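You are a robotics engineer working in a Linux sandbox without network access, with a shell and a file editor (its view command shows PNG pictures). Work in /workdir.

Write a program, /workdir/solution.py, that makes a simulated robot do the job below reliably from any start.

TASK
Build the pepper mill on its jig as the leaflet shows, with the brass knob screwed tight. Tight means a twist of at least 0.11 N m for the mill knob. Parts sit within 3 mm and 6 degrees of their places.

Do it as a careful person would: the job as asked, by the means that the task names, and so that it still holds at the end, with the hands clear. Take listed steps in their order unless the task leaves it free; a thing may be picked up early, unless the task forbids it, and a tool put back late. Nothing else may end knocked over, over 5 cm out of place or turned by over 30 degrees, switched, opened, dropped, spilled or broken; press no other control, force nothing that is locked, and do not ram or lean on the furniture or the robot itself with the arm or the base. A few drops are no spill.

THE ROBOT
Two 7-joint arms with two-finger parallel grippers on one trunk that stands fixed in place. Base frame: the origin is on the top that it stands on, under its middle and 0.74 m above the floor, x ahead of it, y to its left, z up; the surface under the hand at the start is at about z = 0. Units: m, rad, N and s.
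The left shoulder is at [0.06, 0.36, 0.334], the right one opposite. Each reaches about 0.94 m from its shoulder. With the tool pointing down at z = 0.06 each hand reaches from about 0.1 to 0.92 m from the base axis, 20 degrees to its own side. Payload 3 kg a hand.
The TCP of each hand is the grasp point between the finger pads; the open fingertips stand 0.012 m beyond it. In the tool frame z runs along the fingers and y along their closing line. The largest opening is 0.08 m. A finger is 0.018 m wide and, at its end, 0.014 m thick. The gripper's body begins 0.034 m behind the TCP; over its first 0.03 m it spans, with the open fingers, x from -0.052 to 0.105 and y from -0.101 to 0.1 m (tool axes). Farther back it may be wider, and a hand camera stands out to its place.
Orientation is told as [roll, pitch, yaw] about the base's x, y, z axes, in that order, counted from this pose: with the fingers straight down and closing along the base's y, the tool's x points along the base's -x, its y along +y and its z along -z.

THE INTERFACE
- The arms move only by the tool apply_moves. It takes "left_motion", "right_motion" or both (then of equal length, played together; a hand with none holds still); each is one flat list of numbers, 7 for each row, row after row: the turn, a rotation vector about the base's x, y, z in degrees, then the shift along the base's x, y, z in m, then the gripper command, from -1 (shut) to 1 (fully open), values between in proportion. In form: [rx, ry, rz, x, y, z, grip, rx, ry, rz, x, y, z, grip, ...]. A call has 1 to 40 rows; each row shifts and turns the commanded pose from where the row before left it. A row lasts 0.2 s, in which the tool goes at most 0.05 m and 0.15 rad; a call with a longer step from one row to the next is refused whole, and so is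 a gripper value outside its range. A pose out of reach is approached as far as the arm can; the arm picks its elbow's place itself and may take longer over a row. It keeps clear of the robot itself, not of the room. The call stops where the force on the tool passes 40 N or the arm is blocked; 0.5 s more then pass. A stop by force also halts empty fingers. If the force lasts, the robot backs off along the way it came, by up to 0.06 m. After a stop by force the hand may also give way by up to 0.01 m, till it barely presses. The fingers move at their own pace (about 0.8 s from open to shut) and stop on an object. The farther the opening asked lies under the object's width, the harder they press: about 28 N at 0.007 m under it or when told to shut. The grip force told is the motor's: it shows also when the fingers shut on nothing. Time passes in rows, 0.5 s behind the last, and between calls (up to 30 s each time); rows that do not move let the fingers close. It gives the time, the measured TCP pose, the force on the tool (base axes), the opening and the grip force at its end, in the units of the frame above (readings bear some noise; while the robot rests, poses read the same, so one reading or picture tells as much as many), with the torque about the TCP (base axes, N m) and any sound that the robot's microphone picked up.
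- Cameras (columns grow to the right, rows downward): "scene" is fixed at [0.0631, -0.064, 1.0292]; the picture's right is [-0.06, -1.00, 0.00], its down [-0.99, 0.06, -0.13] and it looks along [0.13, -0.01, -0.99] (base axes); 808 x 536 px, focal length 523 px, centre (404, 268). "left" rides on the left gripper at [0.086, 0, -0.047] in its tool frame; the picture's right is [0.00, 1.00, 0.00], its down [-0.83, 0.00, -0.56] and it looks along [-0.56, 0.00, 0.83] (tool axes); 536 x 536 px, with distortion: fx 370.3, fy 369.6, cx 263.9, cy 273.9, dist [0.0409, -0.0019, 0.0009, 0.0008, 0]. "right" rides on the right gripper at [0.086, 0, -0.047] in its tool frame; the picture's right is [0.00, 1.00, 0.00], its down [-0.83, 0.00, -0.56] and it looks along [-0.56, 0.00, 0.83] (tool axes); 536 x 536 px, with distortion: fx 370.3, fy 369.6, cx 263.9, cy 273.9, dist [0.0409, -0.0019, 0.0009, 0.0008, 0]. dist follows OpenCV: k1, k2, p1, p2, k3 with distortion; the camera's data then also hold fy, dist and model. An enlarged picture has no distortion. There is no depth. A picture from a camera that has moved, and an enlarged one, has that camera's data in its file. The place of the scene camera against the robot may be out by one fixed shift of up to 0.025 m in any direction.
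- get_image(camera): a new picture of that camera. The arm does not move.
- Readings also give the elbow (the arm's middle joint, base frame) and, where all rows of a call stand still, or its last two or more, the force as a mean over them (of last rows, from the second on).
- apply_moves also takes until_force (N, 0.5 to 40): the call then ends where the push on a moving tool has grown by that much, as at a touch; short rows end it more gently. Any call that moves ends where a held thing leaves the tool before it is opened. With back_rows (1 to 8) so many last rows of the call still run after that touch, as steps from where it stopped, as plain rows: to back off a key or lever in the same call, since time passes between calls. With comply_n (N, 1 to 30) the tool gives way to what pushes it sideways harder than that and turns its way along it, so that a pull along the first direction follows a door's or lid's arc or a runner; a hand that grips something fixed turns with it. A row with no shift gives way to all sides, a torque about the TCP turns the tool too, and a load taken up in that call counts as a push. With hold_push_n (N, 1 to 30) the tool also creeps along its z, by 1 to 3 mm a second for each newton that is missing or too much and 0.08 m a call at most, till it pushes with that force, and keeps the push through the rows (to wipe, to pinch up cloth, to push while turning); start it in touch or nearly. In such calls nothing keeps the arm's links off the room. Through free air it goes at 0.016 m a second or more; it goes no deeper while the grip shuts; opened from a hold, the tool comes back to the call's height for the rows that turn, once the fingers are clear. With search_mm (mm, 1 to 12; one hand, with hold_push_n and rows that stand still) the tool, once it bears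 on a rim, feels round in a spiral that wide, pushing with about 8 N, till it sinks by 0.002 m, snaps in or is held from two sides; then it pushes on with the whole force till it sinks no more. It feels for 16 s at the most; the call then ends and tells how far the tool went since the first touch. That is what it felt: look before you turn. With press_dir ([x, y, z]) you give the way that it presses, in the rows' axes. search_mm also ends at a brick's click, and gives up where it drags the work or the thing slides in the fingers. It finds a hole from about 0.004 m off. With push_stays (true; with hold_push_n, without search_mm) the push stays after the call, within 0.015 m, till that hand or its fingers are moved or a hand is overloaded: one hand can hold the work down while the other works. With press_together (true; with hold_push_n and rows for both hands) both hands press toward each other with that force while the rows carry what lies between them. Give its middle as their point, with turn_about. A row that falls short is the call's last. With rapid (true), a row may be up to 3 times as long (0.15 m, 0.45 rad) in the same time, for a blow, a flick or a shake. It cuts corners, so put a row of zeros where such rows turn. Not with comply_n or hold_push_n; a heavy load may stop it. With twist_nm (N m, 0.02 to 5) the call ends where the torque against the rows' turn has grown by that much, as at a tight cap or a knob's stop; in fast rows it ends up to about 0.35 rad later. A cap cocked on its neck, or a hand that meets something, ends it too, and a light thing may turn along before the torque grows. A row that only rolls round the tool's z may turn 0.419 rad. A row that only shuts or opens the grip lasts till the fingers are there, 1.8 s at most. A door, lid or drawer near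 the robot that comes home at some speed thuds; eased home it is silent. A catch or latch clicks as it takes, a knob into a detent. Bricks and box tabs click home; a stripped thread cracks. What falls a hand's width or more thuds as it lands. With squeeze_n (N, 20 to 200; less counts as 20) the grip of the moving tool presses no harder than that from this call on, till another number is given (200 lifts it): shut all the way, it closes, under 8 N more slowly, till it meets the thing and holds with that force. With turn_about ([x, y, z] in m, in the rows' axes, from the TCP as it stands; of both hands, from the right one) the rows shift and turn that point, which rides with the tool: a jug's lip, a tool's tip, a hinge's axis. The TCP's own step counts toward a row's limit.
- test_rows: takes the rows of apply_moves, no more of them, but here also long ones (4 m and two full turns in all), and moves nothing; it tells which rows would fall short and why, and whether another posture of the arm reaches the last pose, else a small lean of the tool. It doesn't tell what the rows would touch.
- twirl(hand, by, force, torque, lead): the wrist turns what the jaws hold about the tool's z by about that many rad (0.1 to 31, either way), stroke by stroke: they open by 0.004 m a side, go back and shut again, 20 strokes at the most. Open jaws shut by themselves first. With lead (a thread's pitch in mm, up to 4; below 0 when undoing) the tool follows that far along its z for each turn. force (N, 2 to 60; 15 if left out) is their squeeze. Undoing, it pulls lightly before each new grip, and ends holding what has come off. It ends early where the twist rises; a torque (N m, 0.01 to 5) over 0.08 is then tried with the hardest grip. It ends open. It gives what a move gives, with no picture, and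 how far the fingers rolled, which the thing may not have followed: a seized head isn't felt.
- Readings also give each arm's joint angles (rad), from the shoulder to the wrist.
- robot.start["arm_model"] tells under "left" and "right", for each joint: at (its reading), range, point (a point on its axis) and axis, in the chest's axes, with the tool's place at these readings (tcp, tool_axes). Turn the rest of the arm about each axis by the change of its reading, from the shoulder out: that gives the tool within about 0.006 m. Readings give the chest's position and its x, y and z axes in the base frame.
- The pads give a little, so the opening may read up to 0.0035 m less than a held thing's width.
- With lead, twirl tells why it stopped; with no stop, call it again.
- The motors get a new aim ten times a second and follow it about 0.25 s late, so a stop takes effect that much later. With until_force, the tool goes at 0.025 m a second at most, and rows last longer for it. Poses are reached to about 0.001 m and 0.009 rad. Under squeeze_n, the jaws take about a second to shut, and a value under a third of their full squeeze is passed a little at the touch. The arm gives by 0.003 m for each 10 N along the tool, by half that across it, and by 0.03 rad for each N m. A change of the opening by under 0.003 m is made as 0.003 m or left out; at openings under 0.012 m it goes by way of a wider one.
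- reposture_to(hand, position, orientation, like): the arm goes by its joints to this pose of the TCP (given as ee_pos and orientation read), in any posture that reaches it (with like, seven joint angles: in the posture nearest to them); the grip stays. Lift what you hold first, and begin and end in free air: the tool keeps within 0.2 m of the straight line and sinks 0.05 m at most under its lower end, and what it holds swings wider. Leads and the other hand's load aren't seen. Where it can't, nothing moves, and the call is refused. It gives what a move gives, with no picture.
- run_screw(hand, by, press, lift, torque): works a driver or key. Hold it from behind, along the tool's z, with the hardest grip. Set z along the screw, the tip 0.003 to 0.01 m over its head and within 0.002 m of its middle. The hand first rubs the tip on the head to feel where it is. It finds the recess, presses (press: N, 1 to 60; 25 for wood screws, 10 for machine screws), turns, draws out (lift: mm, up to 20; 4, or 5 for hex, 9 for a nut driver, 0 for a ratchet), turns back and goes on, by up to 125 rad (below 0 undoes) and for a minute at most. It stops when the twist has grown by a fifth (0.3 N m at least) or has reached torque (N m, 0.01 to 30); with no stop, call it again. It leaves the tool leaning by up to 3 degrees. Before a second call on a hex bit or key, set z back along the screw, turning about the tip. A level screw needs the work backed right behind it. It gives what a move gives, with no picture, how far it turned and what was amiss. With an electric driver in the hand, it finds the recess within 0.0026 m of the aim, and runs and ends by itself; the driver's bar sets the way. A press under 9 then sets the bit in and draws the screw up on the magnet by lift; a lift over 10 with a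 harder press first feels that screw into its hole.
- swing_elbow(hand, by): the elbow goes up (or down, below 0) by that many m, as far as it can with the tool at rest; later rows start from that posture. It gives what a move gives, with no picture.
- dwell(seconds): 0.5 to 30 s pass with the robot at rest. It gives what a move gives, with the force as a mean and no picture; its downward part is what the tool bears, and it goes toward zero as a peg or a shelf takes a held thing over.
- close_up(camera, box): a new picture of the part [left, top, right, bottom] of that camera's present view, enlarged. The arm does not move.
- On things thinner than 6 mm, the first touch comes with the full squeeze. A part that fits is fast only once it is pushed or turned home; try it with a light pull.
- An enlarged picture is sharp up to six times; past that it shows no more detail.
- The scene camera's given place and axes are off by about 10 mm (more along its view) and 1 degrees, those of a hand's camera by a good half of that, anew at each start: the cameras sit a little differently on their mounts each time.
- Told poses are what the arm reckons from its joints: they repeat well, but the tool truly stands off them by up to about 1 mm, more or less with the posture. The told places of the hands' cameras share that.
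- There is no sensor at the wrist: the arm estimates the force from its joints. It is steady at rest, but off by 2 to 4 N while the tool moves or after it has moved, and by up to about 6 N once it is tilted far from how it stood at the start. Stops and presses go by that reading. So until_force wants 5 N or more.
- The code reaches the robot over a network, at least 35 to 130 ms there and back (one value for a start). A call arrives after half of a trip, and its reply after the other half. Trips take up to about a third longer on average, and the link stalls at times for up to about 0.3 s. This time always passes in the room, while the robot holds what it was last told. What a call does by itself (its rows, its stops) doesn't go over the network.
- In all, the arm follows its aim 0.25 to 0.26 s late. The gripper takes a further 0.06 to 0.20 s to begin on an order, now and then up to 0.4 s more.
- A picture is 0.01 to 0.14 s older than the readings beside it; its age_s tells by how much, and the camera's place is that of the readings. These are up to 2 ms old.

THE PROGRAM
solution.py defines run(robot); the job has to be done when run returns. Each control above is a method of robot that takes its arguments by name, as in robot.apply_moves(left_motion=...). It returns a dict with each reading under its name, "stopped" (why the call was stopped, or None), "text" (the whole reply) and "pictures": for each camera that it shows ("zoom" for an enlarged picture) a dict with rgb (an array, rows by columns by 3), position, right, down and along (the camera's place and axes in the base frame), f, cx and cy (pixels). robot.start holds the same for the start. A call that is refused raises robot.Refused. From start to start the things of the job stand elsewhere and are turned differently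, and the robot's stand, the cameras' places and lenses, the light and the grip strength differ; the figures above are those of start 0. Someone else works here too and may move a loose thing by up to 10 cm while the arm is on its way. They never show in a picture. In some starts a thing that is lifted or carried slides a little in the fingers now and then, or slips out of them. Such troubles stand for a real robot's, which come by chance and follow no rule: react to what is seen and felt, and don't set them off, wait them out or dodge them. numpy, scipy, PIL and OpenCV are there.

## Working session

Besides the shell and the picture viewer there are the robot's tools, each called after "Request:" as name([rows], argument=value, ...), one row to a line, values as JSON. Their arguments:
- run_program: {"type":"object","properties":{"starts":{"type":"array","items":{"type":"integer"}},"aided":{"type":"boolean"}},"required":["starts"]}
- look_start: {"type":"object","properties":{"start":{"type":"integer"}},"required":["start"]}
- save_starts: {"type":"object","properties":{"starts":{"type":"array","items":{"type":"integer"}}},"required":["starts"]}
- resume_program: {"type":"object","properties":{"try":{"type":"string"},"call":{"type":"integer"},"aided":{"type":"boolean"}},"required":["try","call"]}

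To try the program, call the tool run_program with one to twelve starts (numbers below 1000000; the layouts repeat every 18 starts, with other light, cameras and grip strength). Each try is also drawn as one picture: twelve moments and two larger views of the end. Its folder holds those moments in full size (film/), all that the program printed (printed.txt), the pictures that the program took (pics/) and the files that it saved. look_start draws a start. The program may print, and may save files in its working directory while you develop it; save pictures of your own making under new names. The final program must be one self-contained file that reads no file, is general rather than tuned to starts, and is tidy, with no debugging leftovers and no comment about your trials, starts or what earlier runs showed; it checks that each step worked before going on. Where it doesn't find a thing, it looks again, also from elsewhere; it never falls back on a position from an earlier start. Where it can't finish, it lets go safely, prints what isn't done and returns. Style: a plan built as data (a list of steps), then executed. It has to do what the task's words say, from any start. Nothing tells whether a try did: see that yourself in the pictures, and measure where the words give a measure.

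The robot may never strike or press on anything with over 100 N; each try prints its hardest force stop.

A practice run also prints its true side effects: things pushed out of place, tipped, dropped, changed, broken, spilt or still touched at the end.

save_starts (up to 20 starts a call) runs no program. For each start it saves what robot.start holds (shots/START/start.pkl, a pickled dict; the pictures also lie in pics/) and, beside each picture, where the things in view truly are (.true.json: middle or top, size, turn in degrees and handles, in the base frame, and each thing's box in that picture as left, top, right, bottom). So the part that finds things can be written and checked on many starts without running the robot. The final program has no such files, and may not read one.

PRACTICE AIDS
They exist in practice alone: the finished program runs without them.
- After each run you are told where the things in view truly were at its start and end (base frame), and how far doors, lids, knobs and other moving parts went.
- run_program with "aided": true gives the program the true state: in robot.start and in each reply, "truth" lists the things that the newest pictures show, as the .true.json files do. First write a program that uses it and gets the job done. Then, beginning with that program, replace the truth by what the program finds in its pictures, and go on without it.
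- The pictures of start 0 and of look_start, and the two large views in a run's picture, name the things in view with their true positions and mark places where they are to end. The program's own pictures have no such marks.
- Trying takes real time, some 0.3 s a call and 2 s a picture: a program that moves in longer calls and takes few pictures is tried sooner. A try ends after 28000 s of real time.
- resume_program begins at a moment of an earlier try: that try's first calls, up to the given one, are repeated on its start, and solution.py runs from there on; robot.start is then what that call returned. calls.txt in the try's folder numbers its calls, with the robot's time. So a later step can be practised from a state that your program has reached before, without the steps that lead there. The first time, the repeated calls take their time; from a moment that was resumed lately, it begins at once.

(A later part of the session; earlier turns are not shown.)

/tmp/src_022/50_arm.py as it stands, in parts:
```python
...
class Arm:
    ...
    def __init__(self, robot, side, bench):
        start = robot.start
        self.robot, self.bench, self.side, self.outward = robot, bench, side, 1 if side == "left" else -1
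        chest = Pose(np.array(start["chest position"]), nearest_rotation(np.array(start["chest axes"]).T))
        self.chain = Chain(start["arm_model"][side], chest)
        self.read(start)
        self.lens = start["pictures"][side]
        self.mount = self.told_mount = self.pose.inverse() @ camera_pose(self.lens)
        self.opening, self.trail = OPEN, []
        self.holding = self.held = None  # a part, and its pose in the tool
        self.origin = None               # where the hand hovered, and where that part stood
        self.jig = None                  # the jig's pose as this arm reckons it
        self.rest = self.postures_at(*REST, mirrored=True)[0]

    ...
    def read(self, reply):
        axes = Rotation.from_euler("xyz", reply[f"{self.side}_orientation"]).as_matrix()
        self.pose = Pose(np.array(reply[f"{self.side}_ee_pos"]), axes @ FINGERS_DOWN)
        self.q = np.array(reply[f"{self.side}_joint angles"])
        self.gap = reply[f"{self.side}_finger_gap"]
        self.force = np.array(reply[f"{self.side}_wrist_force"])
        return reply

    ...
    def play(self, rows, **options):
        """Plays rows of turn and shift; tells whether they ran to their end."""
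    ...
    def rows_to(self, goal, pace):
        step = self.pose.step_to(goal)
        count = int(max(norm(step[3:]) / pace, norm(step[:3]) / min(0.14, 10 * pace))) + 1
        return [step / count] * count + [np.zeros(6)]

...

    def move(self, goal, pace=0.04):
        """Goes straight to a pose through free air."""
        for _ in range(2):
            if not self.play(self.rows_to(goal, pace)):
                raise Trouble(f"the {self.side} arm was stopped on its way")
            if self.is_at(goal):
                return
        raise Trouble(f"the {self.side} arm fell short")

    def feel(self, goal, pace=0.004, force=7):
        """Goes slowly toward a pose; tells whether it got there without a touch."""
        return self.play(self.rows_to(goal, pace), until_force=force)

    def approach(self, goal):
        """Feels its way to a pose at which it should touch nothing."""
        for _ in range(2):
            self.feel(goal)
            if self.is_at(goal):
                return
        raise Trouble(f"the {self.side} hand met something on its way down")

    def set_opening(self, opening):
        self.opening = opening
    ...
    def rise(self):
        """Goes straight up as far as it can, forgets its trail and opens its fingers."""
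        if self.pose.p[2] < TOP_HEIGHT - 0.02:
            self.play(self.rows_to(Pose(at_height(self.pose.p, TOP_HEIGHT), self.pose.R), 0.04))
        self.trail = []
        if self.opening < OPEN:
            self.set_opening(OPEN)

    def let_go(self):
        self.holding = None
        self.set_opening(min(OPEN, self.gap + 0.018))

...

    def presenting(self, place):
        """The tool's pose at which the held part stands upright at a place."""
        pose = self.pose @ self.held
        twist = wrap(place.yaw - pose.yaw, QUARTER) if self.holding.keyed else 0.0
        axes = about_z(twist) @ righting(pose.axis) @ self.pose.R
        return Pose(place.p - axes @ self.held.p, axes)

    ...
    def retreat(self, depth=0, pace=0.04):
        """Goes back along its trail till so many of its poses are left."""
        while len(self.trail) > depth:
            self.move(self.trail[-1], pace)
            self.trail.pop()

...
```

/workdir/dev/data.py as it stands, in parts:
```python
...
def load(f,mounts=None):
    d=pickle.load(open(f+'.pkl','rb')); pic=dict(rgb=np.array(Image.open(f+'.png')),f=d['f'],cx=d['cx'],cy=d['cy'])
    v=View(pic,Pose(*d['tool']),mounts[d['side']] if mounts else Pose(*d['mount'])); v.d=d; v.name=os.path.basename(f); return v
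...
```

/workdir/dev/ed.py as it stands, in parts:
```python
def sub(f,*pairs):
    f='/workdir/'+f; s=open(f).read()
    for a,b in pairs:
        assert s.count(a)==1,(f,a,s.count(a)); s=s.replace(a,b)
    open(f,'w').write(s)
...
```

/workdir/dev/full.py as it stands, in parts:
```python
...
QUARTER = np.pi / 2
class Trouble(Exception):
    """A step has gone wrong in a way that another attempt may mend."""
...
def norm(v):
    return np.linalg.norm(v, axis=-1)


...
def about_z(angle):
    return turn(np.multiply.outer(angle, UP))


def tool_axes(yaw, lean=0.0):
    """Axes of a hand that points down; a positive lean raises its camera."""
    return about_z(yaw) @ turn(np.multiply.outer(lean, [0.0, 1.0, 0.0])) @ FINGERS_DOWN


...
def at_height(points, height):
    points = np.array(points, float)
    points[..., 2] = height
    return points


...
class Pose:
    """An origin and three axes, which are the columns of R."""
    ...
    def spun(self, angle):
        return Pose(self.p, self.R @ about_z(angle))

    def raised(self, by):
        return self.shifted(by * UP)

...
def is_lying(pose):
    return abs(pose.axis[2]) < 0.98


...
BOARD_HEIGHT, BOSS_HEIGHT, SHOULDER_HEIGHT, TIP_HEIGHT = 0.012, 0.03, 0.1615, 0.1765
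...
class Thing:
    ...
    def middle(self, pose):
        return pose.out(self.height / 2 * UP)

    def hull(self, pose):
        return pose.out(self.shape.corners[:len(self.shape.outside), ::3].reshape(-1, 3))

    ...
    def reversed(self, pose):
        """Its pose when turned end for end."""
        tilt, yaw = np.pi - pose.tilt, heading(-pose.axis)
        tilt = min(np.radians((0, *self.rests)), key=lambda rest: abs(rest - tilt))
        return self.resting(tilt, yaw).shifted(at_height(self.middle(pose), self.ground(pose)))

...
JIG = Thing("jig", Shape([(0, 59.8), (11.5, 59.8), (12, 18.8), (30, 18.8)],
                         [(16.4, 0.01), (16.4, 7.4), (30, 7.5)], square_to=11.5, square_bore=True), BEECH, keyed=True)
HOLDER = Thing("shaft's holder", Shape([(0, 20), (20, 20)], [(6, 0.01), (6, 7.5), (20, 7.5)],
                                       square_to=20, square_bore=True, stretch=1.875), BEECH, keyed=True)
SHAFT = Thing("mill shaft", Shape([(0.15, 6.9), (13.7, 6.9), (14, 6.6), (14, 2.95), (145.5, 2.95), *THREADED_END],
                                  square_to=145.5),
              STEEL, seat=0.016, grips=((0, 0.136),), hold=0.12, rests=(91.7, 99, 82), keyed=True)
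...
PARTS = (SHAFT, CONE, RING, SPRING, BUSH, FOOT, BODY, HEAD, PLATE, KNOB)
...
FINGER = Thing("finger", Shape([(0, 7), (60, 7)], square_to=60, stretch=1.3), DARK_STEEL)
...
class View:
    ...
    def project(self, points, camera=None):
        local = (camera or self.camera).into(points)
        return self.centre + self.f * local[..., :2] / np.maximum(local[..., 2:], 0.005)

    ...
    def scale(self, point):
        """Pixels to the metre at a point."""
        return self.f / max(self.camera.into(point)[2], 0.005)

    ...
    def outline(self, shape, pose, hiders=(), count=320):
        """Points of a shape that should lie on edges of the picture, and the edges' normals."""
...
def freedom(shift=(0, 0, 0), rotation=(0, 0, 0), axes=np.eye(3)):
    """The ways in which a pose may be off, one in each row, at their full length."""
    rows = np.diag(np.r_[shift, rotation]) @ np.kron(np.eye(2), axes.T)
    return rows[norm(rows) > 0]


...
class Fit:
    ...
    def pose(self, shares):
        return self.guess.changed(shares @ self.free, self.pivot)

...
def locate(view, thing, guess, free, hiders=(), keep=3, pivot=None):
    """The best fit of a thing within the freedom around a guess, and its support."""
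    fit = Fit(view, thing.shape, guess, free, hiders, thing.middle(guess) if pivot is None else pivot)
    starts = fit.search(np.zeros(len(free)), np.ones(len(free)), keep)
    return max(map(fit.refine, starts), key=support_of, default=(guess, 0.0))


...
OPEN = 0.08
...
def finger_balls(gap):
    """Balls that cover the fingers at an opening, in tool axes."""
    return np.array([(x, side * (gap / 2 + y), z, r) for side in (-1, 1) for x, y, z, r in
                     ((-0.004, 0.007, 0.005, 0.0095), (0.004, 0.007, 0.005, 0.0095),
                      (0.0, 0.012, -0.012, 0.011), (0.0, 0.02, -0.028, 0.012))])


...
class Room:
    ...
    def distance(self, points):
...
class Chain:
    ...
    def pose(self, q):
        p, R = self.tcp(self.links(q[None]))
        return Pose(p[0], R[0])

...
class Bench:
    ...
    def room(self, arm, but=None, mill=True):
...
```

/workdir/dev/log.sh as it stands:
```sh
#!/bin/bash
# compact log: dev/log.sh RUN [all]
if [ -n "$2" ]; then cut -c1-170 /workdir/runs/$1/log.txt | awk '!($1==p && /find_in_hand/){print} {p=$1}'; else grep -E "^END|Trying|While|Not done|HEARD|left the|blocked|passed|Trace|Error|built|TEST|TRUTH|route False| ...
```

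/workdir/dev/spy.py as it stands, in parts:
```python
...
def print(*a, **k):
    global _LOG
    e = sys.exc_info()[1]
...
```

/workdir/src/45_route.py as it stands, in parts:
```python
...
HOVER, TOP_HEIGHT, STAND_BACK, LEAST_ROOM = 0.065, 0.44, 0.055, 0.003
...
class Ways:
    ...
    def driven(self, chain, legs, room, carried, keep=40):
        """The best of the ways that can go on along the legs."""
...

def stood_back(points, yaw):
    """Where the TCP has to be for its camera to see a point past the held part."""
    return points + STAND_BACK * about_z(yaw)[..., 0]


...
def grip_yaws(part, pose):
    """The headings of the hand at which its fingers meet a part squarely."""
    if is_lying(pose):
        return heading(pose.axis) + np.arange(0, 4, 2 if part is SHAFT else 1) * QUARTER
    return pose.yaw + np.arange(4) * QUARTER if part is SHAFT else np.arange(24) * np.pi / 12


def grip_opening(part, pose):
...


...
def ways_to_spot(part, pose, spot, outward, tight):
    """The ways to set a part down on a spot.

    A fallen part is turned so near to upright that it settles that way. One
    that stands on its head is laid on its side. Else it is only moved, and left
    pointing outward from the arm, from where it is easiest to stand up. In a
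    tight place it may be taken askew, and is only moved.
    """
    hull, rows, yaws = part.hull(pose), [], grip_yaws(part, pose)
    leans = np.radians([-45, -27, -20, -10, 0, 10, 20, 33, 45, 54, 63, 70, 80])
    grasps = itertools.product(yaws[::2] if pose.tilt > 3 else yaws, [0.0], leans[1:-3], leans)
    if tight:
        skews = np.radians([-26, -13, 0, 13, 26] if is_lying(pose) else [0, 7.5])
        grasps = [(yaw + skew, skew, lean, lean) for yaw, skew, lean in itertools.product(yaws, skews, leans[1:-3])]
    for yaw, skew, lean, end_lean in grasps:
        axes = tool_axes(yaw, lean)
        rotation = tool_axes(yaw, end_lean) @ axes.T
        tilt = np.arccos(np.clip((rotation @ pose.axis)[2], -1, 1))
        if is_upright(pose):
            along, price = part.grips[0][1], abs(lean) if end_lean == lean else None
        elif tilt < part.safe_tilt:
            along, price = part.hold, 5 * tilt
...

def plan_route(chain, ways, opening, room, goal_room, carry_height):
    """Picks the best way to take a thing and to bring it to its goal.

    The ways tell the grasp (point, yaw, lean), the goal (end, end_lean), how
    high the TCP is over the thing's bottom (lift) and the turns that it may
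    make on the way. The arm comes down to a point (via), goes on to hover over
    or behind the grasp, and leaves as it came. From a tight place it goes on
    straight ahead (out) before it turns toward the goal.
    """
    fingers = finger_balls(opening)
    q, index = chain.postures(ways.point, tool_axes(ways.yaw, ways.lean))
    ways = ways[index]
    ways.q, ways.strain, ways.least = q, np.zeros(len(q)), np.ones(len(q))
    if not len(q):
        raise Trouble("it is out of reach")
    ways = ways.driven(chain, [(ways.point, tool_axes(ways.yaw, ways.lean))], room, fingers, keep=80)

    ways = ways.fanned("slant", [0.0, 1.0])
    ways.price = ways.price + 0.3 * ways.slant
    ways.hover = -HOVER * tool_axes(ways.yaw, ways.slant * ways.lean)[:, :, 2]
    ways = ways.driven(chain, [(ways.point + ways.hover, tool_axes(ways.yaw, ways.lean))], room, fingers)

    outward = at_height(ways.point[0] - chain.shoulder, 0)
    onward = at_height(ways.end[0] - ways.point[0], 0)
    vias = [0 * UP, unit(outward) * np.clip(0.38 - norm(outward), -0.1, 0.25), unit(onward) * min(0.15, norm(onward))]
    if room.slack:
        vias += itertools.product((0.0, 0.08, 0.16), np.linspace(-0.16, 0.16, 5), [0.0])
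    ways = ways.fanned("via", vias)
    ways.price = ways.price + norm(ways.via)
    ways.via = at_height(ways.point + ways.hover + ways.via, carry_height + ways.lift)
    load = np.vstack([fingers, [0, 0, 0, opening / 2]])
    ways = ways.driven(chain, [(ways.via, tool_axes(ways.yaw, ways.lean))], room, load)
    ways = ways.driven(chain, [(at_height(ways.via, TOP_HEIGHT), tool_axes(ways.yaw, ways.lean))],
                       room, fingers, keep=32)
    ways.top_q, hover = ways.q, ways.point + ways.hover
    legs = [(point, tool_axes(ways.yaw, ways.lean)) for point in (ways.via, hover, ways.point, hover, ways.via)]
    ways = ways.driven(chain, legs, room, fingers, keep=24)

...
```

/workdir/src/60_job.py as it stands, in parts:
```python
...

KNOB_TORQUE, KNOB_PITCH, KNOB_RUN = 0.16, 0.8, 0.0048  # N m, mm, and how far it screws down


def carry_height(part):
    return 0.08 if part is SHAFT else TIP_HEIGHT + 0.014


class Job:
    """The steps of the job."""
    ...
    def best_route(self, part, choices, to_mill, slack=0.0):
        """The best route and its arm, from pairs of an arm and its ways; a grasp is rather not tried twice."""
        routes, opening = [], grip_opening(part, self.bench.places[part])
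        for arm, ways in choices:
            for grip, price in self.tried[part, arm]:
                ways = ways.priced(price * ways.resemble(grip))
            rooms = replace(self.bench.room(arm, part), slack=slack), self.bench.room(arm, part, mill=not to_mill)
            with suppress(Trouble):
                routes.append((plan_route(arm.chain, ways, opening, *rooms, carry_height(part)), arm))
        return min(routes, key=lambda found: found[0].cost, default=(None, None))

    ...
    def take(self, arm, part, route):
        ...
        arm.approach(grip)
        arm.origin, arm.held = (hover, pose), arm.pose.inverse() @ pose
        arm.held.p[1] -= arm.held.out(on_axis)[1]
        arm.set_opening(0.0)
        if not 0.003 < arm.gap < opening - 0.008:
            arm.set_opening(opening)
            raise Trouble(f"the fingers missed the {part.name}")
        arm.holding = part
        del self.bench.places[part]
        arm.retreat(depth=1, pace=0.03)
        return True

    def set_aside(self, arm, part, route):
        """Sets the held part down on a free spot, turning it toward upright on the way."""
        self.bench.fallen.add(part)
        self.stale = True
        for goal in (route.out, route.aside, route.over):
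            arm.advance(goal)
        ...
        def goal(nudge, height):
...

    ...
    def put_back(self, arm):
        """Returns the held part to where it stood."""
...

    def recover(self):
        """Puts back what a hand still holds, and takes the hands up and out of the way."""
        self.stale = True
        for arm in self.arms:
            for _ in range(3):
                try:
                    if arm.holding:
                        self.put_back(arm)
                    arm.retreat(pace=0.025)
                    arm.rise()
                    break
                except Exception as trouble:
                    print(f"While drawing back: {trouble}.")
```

```bash
cd /workdir && cat dev/ed.py && cat > /tmp/e.py <<'EOF'
import sys; sys.path.insert(0,'dev')
from ed import *
sub('src/50_arm.py',
('''        self.opening, self.trail = OPEN, []
''','''        self.opening, self.trail = OPEN, []
        self.wary = False                # whether it has run into something since it was last high up
'''),
('''    def move(self, goal, pace=0.04):
        """Goes straight to a pose through free air."""
        for _ in range(2):
            if not self.play(self.rows_to(goal, pace)):
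''','''    def glide(self, goal, pace):
        """Goes straight toward a pose, by feel when it is wary; tells whether nothing stopped it."""
        free = self.feel(goal, force=12) if self.wary else self.play(self.rows_to(goal, pace))
        self.wary |= not free
        return free

    def move(self, goal, pace=0.04):
        """Goes straight to a pose through free air."""
        for _ in range(2):
            if not self.glide(goal, pace):
'''),
('''                return
        raise Trouble(f"the {self.side} hand met something on its way down")
''','''                return
        self.wary = True
        raise Trouble(f"the {self.side} hand met something on its way down")
'''),
('''            self.play(self.rows_to(Pose(at_height(self.pose.p, TOP_HEIGHT), self.pose.R), 0.04))
        self.trail = []
''','''            self.glide(Pose(at_height(self.pose.p, TOP_HEIGHT), self.pose.R), 0.04)
        self.trail, self.wary = [], False
'''),
('''    def presenting(self, place):''','''    def put_down(self):
        """Lowers the held part where it is till it touches, and lets go of it."""
        self.feel(self.pose.raised(-self.holding.hull(self.pose @ self.held)[:, 2].min()))
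        self.let_go()

    def presenting(self, place):'''),
)
sub('src/60_job.py',
('''        del self.bench.places[part]
        arm.retreat(depth=1, pace=0.03)
''','''        del self.bench.places[part]
        if not arm.feel(hover, pace=0.005, force=15):
            arm.wary = True
            arm.feel(grip)
            arm.let_go()
            raise Trouble(f"the {part.name} is caught on something")
        arm.trail.pop()
        arm.retreat(depth=1, pace=0.03)
'''),
('''    def recover(self):
        """Puts back what a hand still holds, and takes the hands up and out of the way."""
        self.stale = True
        for arm in self.arms:
            for _ in range(3):
                try:
                    if arm.holding:
                        self.put_back(arm)
                    arm.retreat(pace=0.025)
                    arm.rise()
                    break
''','''    def recover(self):
        """Takes the hands back the way they came, or else straight up, and leaves nothing in them."""
        self.stale = True
        for arm in self.arms:
            for retrace in (True, True, False):
                try:
                    if arm.holding and retrace:
                        self.put_back(arm)
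                    elif arm.holding:
                        arm.put_down()
                    if retrace:
                        arm.retreat(pace=0.025)
                    arm.rise()
                    break
'''),
('''        routes, opening = [], grip_opening(part, self.bench.places[part])
''','''        routes, pose = [], self.bench.places[part]
'''),
('''plan_route(arm.chain, ways, opening, *rooms, carry_height(part))''','''plan_route(arm.chain, ways, part, pose, *rooms)'''),
('''def carry_height(part):
    return 0.08 if part is SHAFT else TIP_HEIGHT + 0.014


''',''),
('''KNOB_RUN = 0.16, 0.8, 0.0048  # N m, mm, and how far it screws down

''','''KNOB_RUN = 0.16, 0.8, 0.0048  # N m, mm, and how far it screws down

'''),
)
sub('src/45_route.py',
('''def stood_back(points, yaw):''','''def carry_height(part):
    return 0.08 if part is SHAFT else TIP_HEIGHT + 0.014


def stood_back(points, yaw):'''),
('''np.arange(0, 4, 2 if part is SHAFT else 1) * QUARTER
''','''np.array([0, np.pi])
'''),
('''    tight place it may be taken askew, and is only moved.''','''    tight place it may be taken askew or by its ends, and is only moved.'''),
('''        skews = np.radians([-26, -13, 0, 13, 26] if is_lying(pose) else [0, 7.5])
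''','''        skews = np.radians([-26, -13, 0, 13, 26] + [90] * (part is not SHAFT) if is_lying(pose) else [0, 7.5])
'''),
('''def plan_route(chain, ways, opening, room, goal_room, carry_height):
    """Picks the best way to take a thing and to bring it to its goal.
''','''def plan_route(chain, ways, part, pose, room, goal_room):
    """Picks the best way to take a part and to bring it to its goal.
'''),
('''TCP is over the thing's bottom''','''TCP is over the part's bottom'''),
('''    fingers = finger_balls(opening)
    q, index''','''    opening, height = grip_opening(part, pose), carry_height(part)
    fingers = finger_balls(opening)
    q, index'''),
('''    ways = ways.driven(chain, [(ways.point + ways.hover, tool_axes(ways.yaw, ways.lean))], room, fingers)
''','''    lifted = part.hull(pose) + ways.hover[:, None, None] * np.linspace(0, 0.6, 7)[:, None, None]
    gaps = room.distance(lifted).min(2)
    ways = ways[(gaps.min(1) > np.minimum(gaps[:, 0] - 0.001, 0.002)) | (ways.slant == 0)]
    ways = ways.driven(chain, [(ways.point + ways.hover, tool_axes(ways.yaw, ways.lean))], room, fingers)
'''),
)
s=open('src/45_route.py').read().replace('carry_height + way','height + way'); open('src/45_route.py','w').write(s)
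EOF
python3 /tmp/e.py && dev/build.sh && grep -n "carry_height" src/*.py; dev/log.sh 023_start123 all | grep -n -i "head" | head -60
```

```text
def sub(f,*pairs):
    f='/workdir/'+f; s=open(f).read()
    for a,b in pairs:
        assert s.count(a)==1,(f,a,s.count(a)); s=s.replace(a,b)
    open(f,'w').write(s)
def between(f,a,b,new):
    f='/workdir/'+f; s=open(f).read(); i=s.index(a); j=s.index(b,i) if b else len(s)
    open(f,'w').write(s[:i]+new+s[j:])
src/45_route.py:91:def carry_height(part):
src/45_route.py:186:    opening, height = grip_opening(part, pose), carry_height(part)
src/60_job.py:312:        start = arm.presenting(entry.raised(carry_height(part)))
src/60_job.py:322:            end = max(part.seat - 0.001, route.end.p[2] + carry_height(part) - start.p[2])
28:  v0066_scan blob [ 0.29  -0.289] 60 -> mill head 1.87 err [ 0.1 -0.4  0.3] tilt 0/0 0s
63:  v0155_scan blob [ 0.291 -0.29 ] 60 -> mill head 1.85 err [ 0.3 -0.7  0.3] tilt 0/0 0s
102:  v0272_scan blob [ 0.291 -0.289] 60 -> mill head 1.85 err [ 0.4 -0.4  0.3] tilt 0/0 0s
113:  v0298_scan blob [ 0.29  -0.289] 59 -> mill head 1.86 err [ 0.3 -0.6  0.3] tilt 0/0 0s
135:  v0358_scan blob [ 0.29 -0.29] 60 -> mill head 1.86 err [ 0.3 -0.3  0.3] tilt 0/0 0s
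145:== fit the mill head t=680 call 395
147:  v0403_find_below mill head sup 0.78 d [-0.3  0.   0. ] err [ 0.  -0.3  0.3] tilt 0/0
148:   INJECT mill head [0.395 0.021 0.211] thread
150:Trying to fit the mill head: injected.
152:   [418] TRUTH mill head [0.483, 0.052, 0.019] tilt 180 yaw -151.0
153:  v0420_scan blob [0.487 0.045] 69 -> mill head 1.64 err [-0.9 -2.7  0.3] tilt 0/180 3s
157:  v0431_find_below mill head sup 0.47 d [-0.7  3.2  0. ] err [-1.6  0.5  0.3] tilt 0/180
158:  v0431_find_below mill head sup 0.51 d [0.  2.8 0. ] err [-0.9  0.1  0.3] tilt 180/180
159:  v0438_find_in_hand mill head sup 0.58 d [ 0.4  0.  -0.7] err [ 0.3  0.9 -0.2] tilt 2/180
163:  v0443_find_in_hand mill head sup 0.58 d [ 0.  -0.4 -0.1] err [ 0.   0.9 -0.3] tilt 2/180
175:Trying to fit the mill head: the mill head doesn't go on.
177:   [493] TRUTH mill head [0.483, 0.052, 0.019] tilt 180 yaw -151.0
178:  v0495_scan blob [0.488 0.045] 68 -> mill head 1.64 err [-0.6 -2.6  0.3] tilt 0/180 3s
182:  v0505_find_below mill head sup 0.37 d [0.2 2.8 0. ] err [-0.4  0.2  0.3] tilt 0/180
183:  v0505_find_below mill head sup 0.45 d [0.8 3.1 0. ] err [0.2 0.6 0.3] tilt 180/180
184:  v0512_find_in_hand mill head sup 0.52 d [-0.1  0.9 -0.7] err [-0.5 -0.4 -1.3] tilt 2/180
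188:  v0517_find_in_hand mill head sup 0.54 d [ 0.2 -0.3  0.2] err [-0.1  0.1 -0.5] tilt 2/179
200:Trying to fit the mill head: the mill head doesn't go on.
202:   [566] TRUTH mill head [0.483, 0.052, 0.019] tilt 180 yaw -156.0
203:  v0568_scan blob [0.487 0.045] 69 -> mill head 1.64 err [-1.  -2.3  0.3] tilt 0/180 3s
207:  v0579_find_below mill head sup 0.48 d [-0.   3.1  0. ] err [-1.   0.8  0.3] tilt 0/180
208:  v0579_find_below mill head sup 0.50 d [0.7 2.7 0. ] err [-0.3  0.4  0.3] tilt 180/180
209:  v0586_find_in_hand mill head sup 0.46 d [ 0.8  0.8 -1. ] err [ 0.   0.2 -1.2] tilt 0/180
213:  v0591_find_in_hand mill head sup 0.57 d [0.1 0.3 0.4] err [ 0.2  0.6 -0.5] tilt 2/180
225:Trying to fit the mill head: the mill head doesn't go on.
227:   [641] TRUTH mill head [0.484, 0.052, 0.019] tilt 180 yaw -158.0
228:  v0643_scan blob [0.489 0.045] 67 -> mill head 1.63 err [-0.6 -2.6  0.3] tilt 0/180 3s
232:  v0653_find_below mill head sup 0.39 d [0.3 3.2 0. ] err [-0.4  0.6  0.3] tilt 0/180
233:  v0653_find_below mill head sup 0.47 d [0.8 3.2 0. ] err [0.2 0.6 0.3] tilt 180/180
234:  v0660_find_in_hand mill head sup 0.53 d [ 0.2  0.8 -0.9] err [-0.4 -0.3 -1.2] tilt 1/180
238:  v0665_find_in_hand mill head sup 0.51 d [-0.1  0.3 -0.2] err [-0.  -0.2 -1.2] tilt 1/180
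250:Trying to fit the mill head: the mill head doesn't go on.
252:  v0716_scan blob [0.489 0.044] 69 -> mill head 1.64  3s
256:  v0725_find_below mill head sup 0.51 d [-0.1  2.8  0. ] 
257:  v0725_find_below mill head sup 0.46 d [0.6 2.8 0. ] 
260:   [743] TRUTH mill head [0.5, 0.461, 0.019] tilt 180 yaw -159.0
261:  v0745_scan blob [0.508 0.464] 65 -> mill head 1.61 err [ 1.  -3.6  0.3] tilt 0/180 3s
265:  v0755_find_below mill head sup 0.70 d [-0.9  2.7  0. ] err [ 0.  -0.9  0.3] tilt 0/180
266:  v0755_find_below mill head sup 0.59 d [-1.   2.2  0. ] err [ 0.  -1.4  0.3] tilt 180/180
267:  v0762_find_in_hand mill head sup 0.68 d [ 0.2  1.1 -0.2] err [-0.2 -0.6 -0.1] tilt 1/180
271:  v0767_find_in_hand mill head sup 0.62 d [ 0.1 -0.3 -0.4] err [-0.4  0.1 -1.1] tilt 0/179
283:Trying to fit the mill head: the mill head doesn't go on.
286:While drawing back: the mill head slipped out of the fingers.
288:   [811] TRUTH mill head [0.538, 0.455, 0.019] tilt 180 yaw 52.0
289:  v0813_scan blob [0.547 0.458] 63 -> mill head 1.66 err [ 0.5 -3.2  0.3] tilt 0/180 3s
293:  v0823_find_below mill head sup 0.70 d [-0.9  2.5  0. ] err [-0.4 -0.7  0.3] tilt 0/180
294:  v0823_find_below mill head sup 0.59 d [-1.   2.1  0. ] err [-0.6 -1.1  0.3] tilt 180/180
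295:  v0830_find_in_hand mill head sup 0.71 d [ 0.6 -0.1  0.1] err [-0.5 -0.2 -0.8] tilt 1/180
299:  v0835_find_in_hand mill head sup 0.69 d [ 0.2 -0.  -0.5] err [-0.4  0.1 -0.3] tilt 0/180
311:Trying to fit the mill head: the mill head doesn't go on.
313:   [884] TRUTH mill head [0.538, 0.455, 0.019] tilt 180 yaw 52.0
314:  v0886_scan blob [0.546 0.458] 66 -> mill head 1.65 err [ 0.1 -3.8  0.3] tilt 0/180 3s
318:  v0895_find_below mill head sup 0.72 d [-0.5  2.6  0. ] err [-0.4 -1.1  0.3] tilt 0/180
319:  v0895_find_below mill head sup 0.54 d [-0.7  2.8  0. ] err [-0.5 -0.9  0.3] tilt 180/180
320:  v0902_find_in_hand mill head sup 0.70 d [-0.1  0.4  0.1] err [-1.1 -0.  -0.4] tilt 1/180
```

View /workdir/runs/024_start124/film.png

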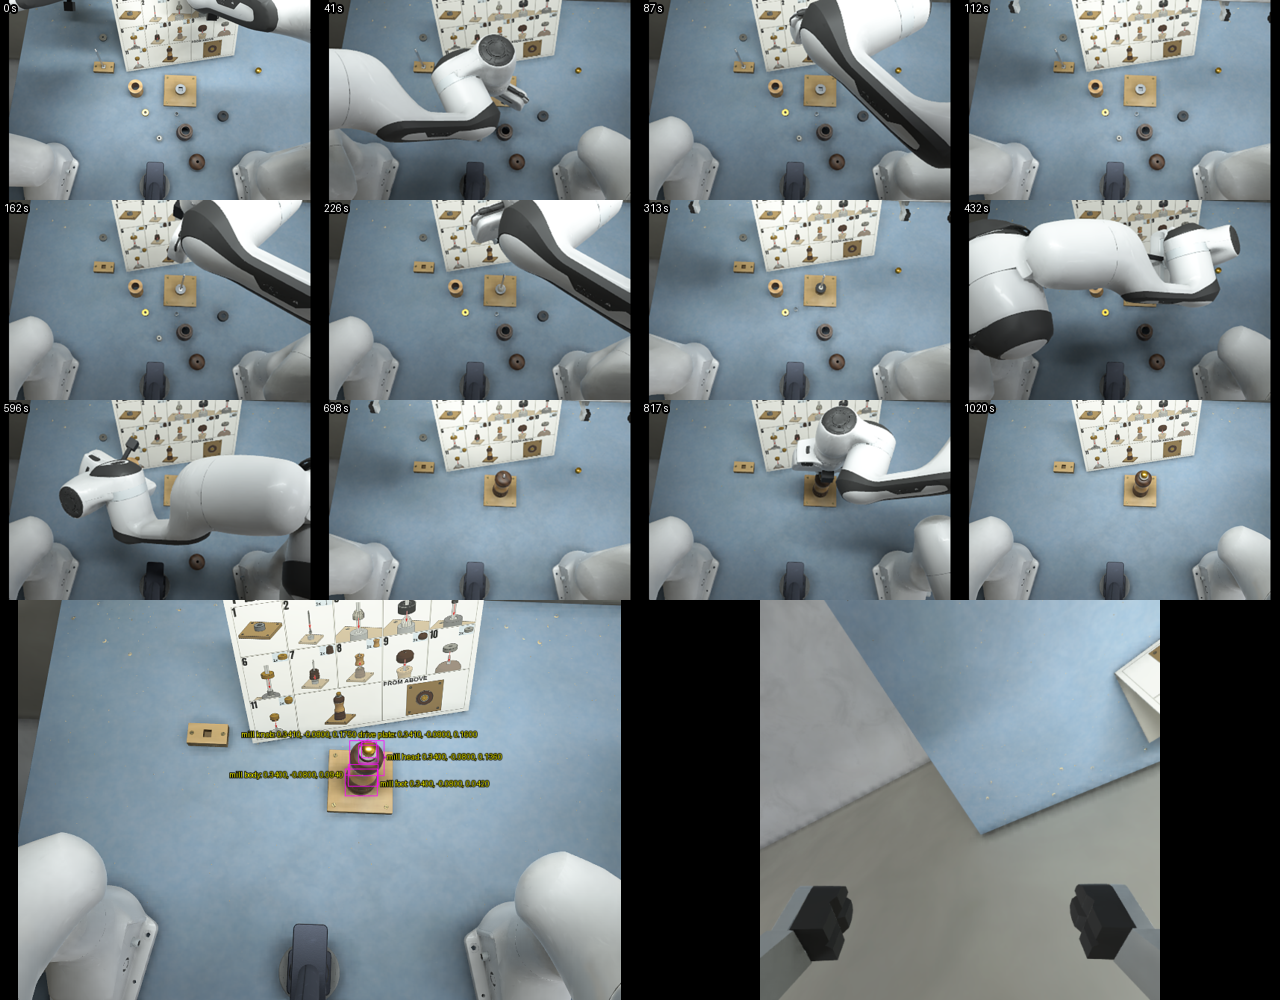

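```bash
cd /workdir/dev && cat fits.py data.py && python3 fits.py 4 330 023_start123:403 023_start123:420 023_start123:431 023_start123:505 023_start123:745 023_start123:755 023_start123:762 023_start123:895
```

```text
from data import *
ALL={t.name:t for t in (*PARTS,JIG,HOLDER,ROD)}
def fits(f):
    out=[]
    try:
        with open(f+'.fit','rb') as h:
            while True: out.append(pickle.load(h))
    except (EOFError,FileNotFoundError): return out
if __name__=='__main__':
    ims=[]
    for a in sys.argv[3:]:
        run,n=a.split(':'); f=glob.glob(f'/workdir/runs/{run}/v{int(n):04d}_*.pkl')[0][:-4]; v=load(f); F=fits(f)
        if not F: ims.append(v.rgb); continue
        name,p,R,s,*_=max(F,key=lambda x:x[3]); ims.append(draw(v,ALL[name].shape,Pose(p,R),label=f'{s:.2f}'))
    show(ims,int(sys.argv[1]),int(sys.argv[2]))
import glob,pickle,os,sys,time
sys.path.insert(0,'/workdir/dev')
from full import *
from PIL import Image
np.set_printoptions(precision=3,suppress=True,linewidth=200)
def files(run,pat): return sorted(f[:-4] for f in glob.glob(f'/workdir/runs/{run}/v*_{pat}.pkl'))
def load(f,mounts=None):
    d=pickle.load(open(f+'.pkl','rb')); pic=dict(rgb=np.array(Image.open(f+'.png')),f=d['f'],cx=d['cx'],cy=d['cy'])
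    v=View(pic,Pose(*d['tool']),mounts[d['side']] if mounts else Pose(*d['mount'])); v.d=d; v.name=os.path.basename(f); return v
def draw(v,shape,pose,hiders=(),label='',im=None):
    im=v.rgb.copy() if im is None else im
    snug=max(1.5,.00035*v.scale(pose.p)); m=Match.of(v,shape,pose,hiders,snug)
    for p,w,e in zip(v.project(pose.out(m.points)),m.weights,m.misses(pose)):
        cv2.circle(im,tuple(int(x*16) for x in p),22,(0,255,0) if w*np.exp(-(e/snug)**2)>.3 else (255,0,0),-1,cv2.LINE_AA,4)
    cv2.putText(im,v.name[:24]+' '+label,(4,20),0,.6,(255,255,0),1,cv2.LINE_AA); return im
def show(ims,cols,size=380,out='/tmp/m.png'):
    ims=[cv2.resize(i,(size,size),interpolation=cv2.INTER_AREA) for i in ims]; ims+=[ims[0]*0]*(-len(ims)%cols)
    Image.fromarray(np.vstack([np.hstack(ims[i:i+cols]) for i in range(0,len(ims),cols)])).save(out)
def tpose(t): return Pose(np.array([*t['centre'][:2],t['foot_top_z'][0]]),about_z(np.radians(t['yaw'])))
BY={p.name.replace(' ','-'):p for p in PARTS}
def mounts(run): return {k:Pose(*v) for k,v in pickle.load(open(f'/workdir/runs/{run}/cal.pk','rb')).items()}
def first_truth(run):
    T={}
    for f in files(run,'*'):
        for k,t in pickle.load(open(f+'.pkl','rb'))['truth'].items(): T.setdefault(k,t)
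    return T
```

View /tmp/m.png

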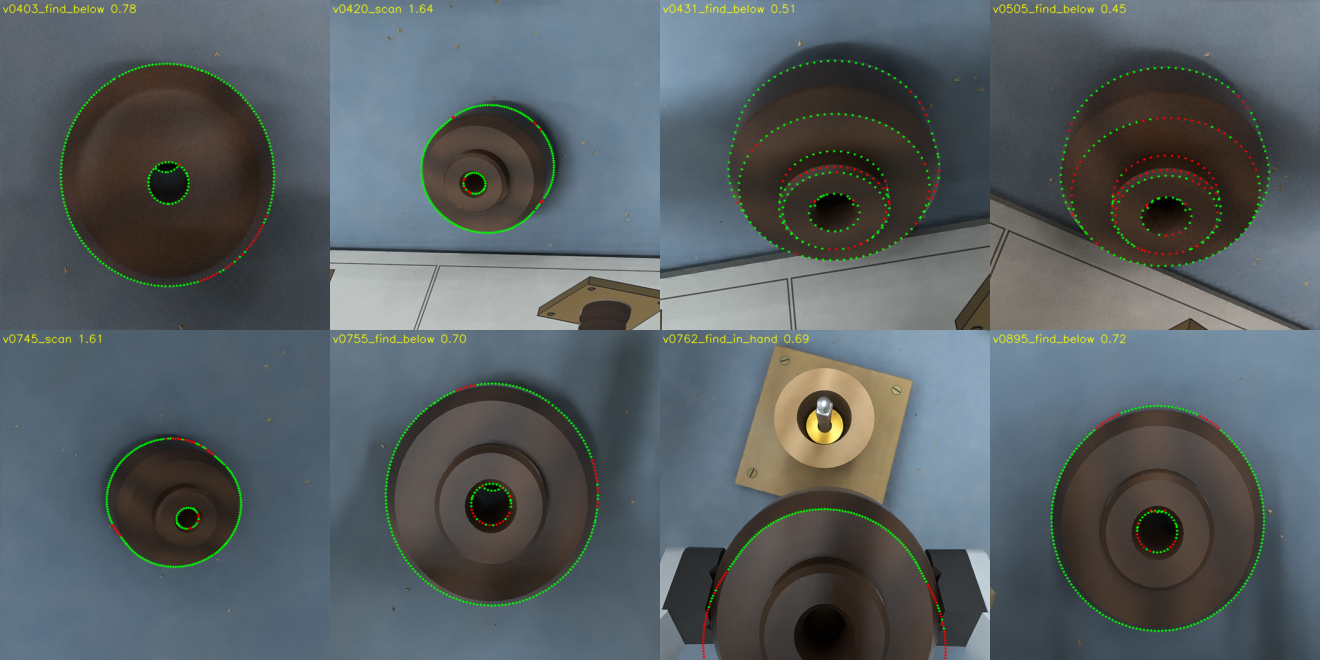

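```bash
cd /workdir/dev && cat > t_ends.py <<'EOF'
from data import *
import multiprocessing as mp
ALL={t.name:t for t in (*PARTS,JIG,HOLDER)}
def length(v,part,pose,hid):
    px=v.project(pose.out(v.outline(part.shape,pose,hid)[0])); return np.median(norm(np.diff(px,axis=0)))*len(px)/v.scale(pose.p) if len(px)>3 else 0
def cases():
    out=[]
    for f in sorted(glob.glob('/workdir/runs/0[12]*/v*_find_below.pkl')):
        if int(f.split('/')[3][:3])<15: continue
        d=pickle.load(open(f,'rb'))
        for k,(p,R) in d['places'].items():
            part=ALL[k]
            if part.has_ends and norm(part.middle(Pose(p,R))-d['point'])<1e-6 and k in d['truth']:
                t=d['truth'][k]
                if (t['tilt']<5 or t['tilt']>175) and norm(np.subtract(t['centre'],d['point']))<.006: out.append((f[:-4],k,t['tilt']>90))
    return out
def work(c):
    f,k,flip=c; part=ALL[k]; v=load(f); d=v.d; g=Pose(*d['places'][k])
    if is_lying(g): return None
    if g.tilt>1: g=part.reversed(g)
    hid=[(ALL[n],Pose(*p)) for n,p in d['places'].items() if n!=k]+[(FINGER, v.tool @ Pose(np.array([0, s * (d['gap'] / 2 + 0.007), -0.049]), about_z(QUARTER))) for s in (-1,1)]
    free=freedom((.007,.007,0),(0,0,.15*part.keyed)); r=[]
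    for each in (g,part.reversed(g)):
        pose,s=max((locate(v,part,each.spun(x),free,hid) for x in part.spins),key=support_of); r+=[s,length(v,part,pose,hid)]
    return (f,k,flip,*r)
if __name__=='__main__':
    C=cases(); from collections import Counter; print(Counter((k,f) for _,k,f in C))
    rng=np.random.default_rng(0); sel=[c for c in C if c[2]]
    for k in {c[1] for c in C}:
        u=[c for c in C if c[1]==k and not c[2]]; sel+=[u[i] for i in rng.permutation(len(u))[:40]]
    R=[r for r in mp.Pool(2).map(work,sel) if r]; pickle.dump(R,open('/tmp/ends.pk','wb'))
EOF
time python3 t_ends.py && python3 - <<'EOF'
import pickle,numpy as np
np.set_printoptions(precision=2,suppress=True,linewidth=220)
R=pickle.load(open('/tmp/ends.pk','rb'))
for k in sorted({r[1] for r in R}):
    for flip in (False,True):
        A=np.array([r[3:] for r in R if r[1]==k and r[2]==flip])
        if not len(A): continue
        su,lu,sf,lf=A.T
        print(k,'FLIPPED' if flip else 'upright',len(A),'sup',np.percentile(su,[0,50,100]),np.percentile(sf,[0,50,100]),'lenratio',np.median(lf/lu).round(2),'old',np.percentile(su-sf,[0,10,50,90,100]),
          *[np.percentile(((su-b)*lu-(sf-b)*lf)/np.maximum(lu,lf),[0,10,50,90,100]) for b in (.25,.35)])
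EOF
```

```text
Counter({('grinding cone', False): 63, ('drive plate', False): 54, ('mill knob', False): 54, ('mill foot', False): 52, ('guide bush', False): 51, ('grinding ring', False): 48, ('mill head', False): 43, ('mill body', False): 42, ('mill head', True): 7, ('mill knob', True): 2, ('drive plate', True): 1})
drive plate upright 40 sup [0.55 0.7  0.78] [0.51 0.64 0.81] lenratio 0.65 old [-0.04 -0.01  0.05  0.1   0.12] [0.12 0.16 0.19 0.22 0.24] [0.08 0.12 0.16 0.19 0.2 ]
drive plate FLIPPED 1 sup [0.51 0.51 0.51] [0.85 0.85 0.85] lenratio 0.75 old [-0.34 -0.34 -0.34 -0.34 -0.34] [-0.19 -0.19 -0.19 -0.19 -0.19] [-0.21 -0.21 -0.21 -0.21 -0.21]
grinding cone upright 40 sup [0.48 0.58 0.62] [0.21 0.36 0.48] lenratio 0.82 old [0.11 0.16 0.21 0.31 0.36] [0.19 0.19 0.23 0.31 0.35] [0.16 0.17 0.21 0.3  0.35]
grinding ring upright 40 sup [0.59 0.76 0.87] [0.33 0.45 0.5 ] lenratio 0.77 old [0.12 0.24 0.3  0.41 0.46] [0.17 0.28 0.35 0.44 0.49] [0.15 0.26 0.33 0.42 0.47]
guide bush upright 40 sup [0.68 0.78 0.85] [0.49 0.62 0.7 ] lenratio 0.65 old [0.08 0.12 0.15 0.19 0.21] [0.22 0.24 0.28 0.32 0.33] [0.19 0.21 0.25 0.28 0.3 ]
mill body upright 40 sup [0.39 0.51 0.79] [0.19 0.25 0.38] lenratio 1.21 old [0.19 0.22 0.25 0.37 0.41] [0.16 0.18 0.21 0.29 0.34] [0.18 0.2  0.23 0.31 0.35]
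mill foot upright 40 sup [0.36 0.47 0.73] [0.13 0.16 0.18] lenratio 0.81 old [0.18 0.25 0.31 0.36 0.58] [0.17 0.23 0.29 0.34 0.56] [0.15 0.21 0.27 0.32 0.54]
mill head upright 40 sup [0.56 0.81 0.95] [0.16 0.2  0.29] lenratio 2.21 old [0.4  0.48 0.6  0.71 0.74] [0.19 0.24 0.3  0.34 0.37] [0.25 0.29 0.36 0.4  0.42]
mill head FLIPPED 7 sup [0.37 0.48 0.72] [0.45 0.51 0.59] lenratio 2.01 old [-0.09 -0.08 -0.02  0.14  0.19] [-0.16 -0.15 -0.14 -0.11 -0.08] [-0.11 -0.1  -0.09 -0.06 -0.02]
mill knob upright 40 sup [0.58 0.71 0.91] [0.29 0.42 0.5 ] lenratio 1.77 old [0.21 0.25 0.29 0.33 0.41] [-0.02  0.01  0.09  0.14  0.15] [0.04 0.07 0.14 0.18 0.2 ]
mill knob FLIPPED 2 sup [0.49 0.5  0.51] [0.71 0.72 0.73] lenratio 1.45 old [-0.23 -0.23 -0.21 -0.2  -0.2 ] [-0.31 -0.31 -0.29 -0.28 -0.27] [-0.28 -0.28 -0.26 -0.25 -0.24]
real	3m58.703s
user	7m23.827s
sys	0m14.376s
```

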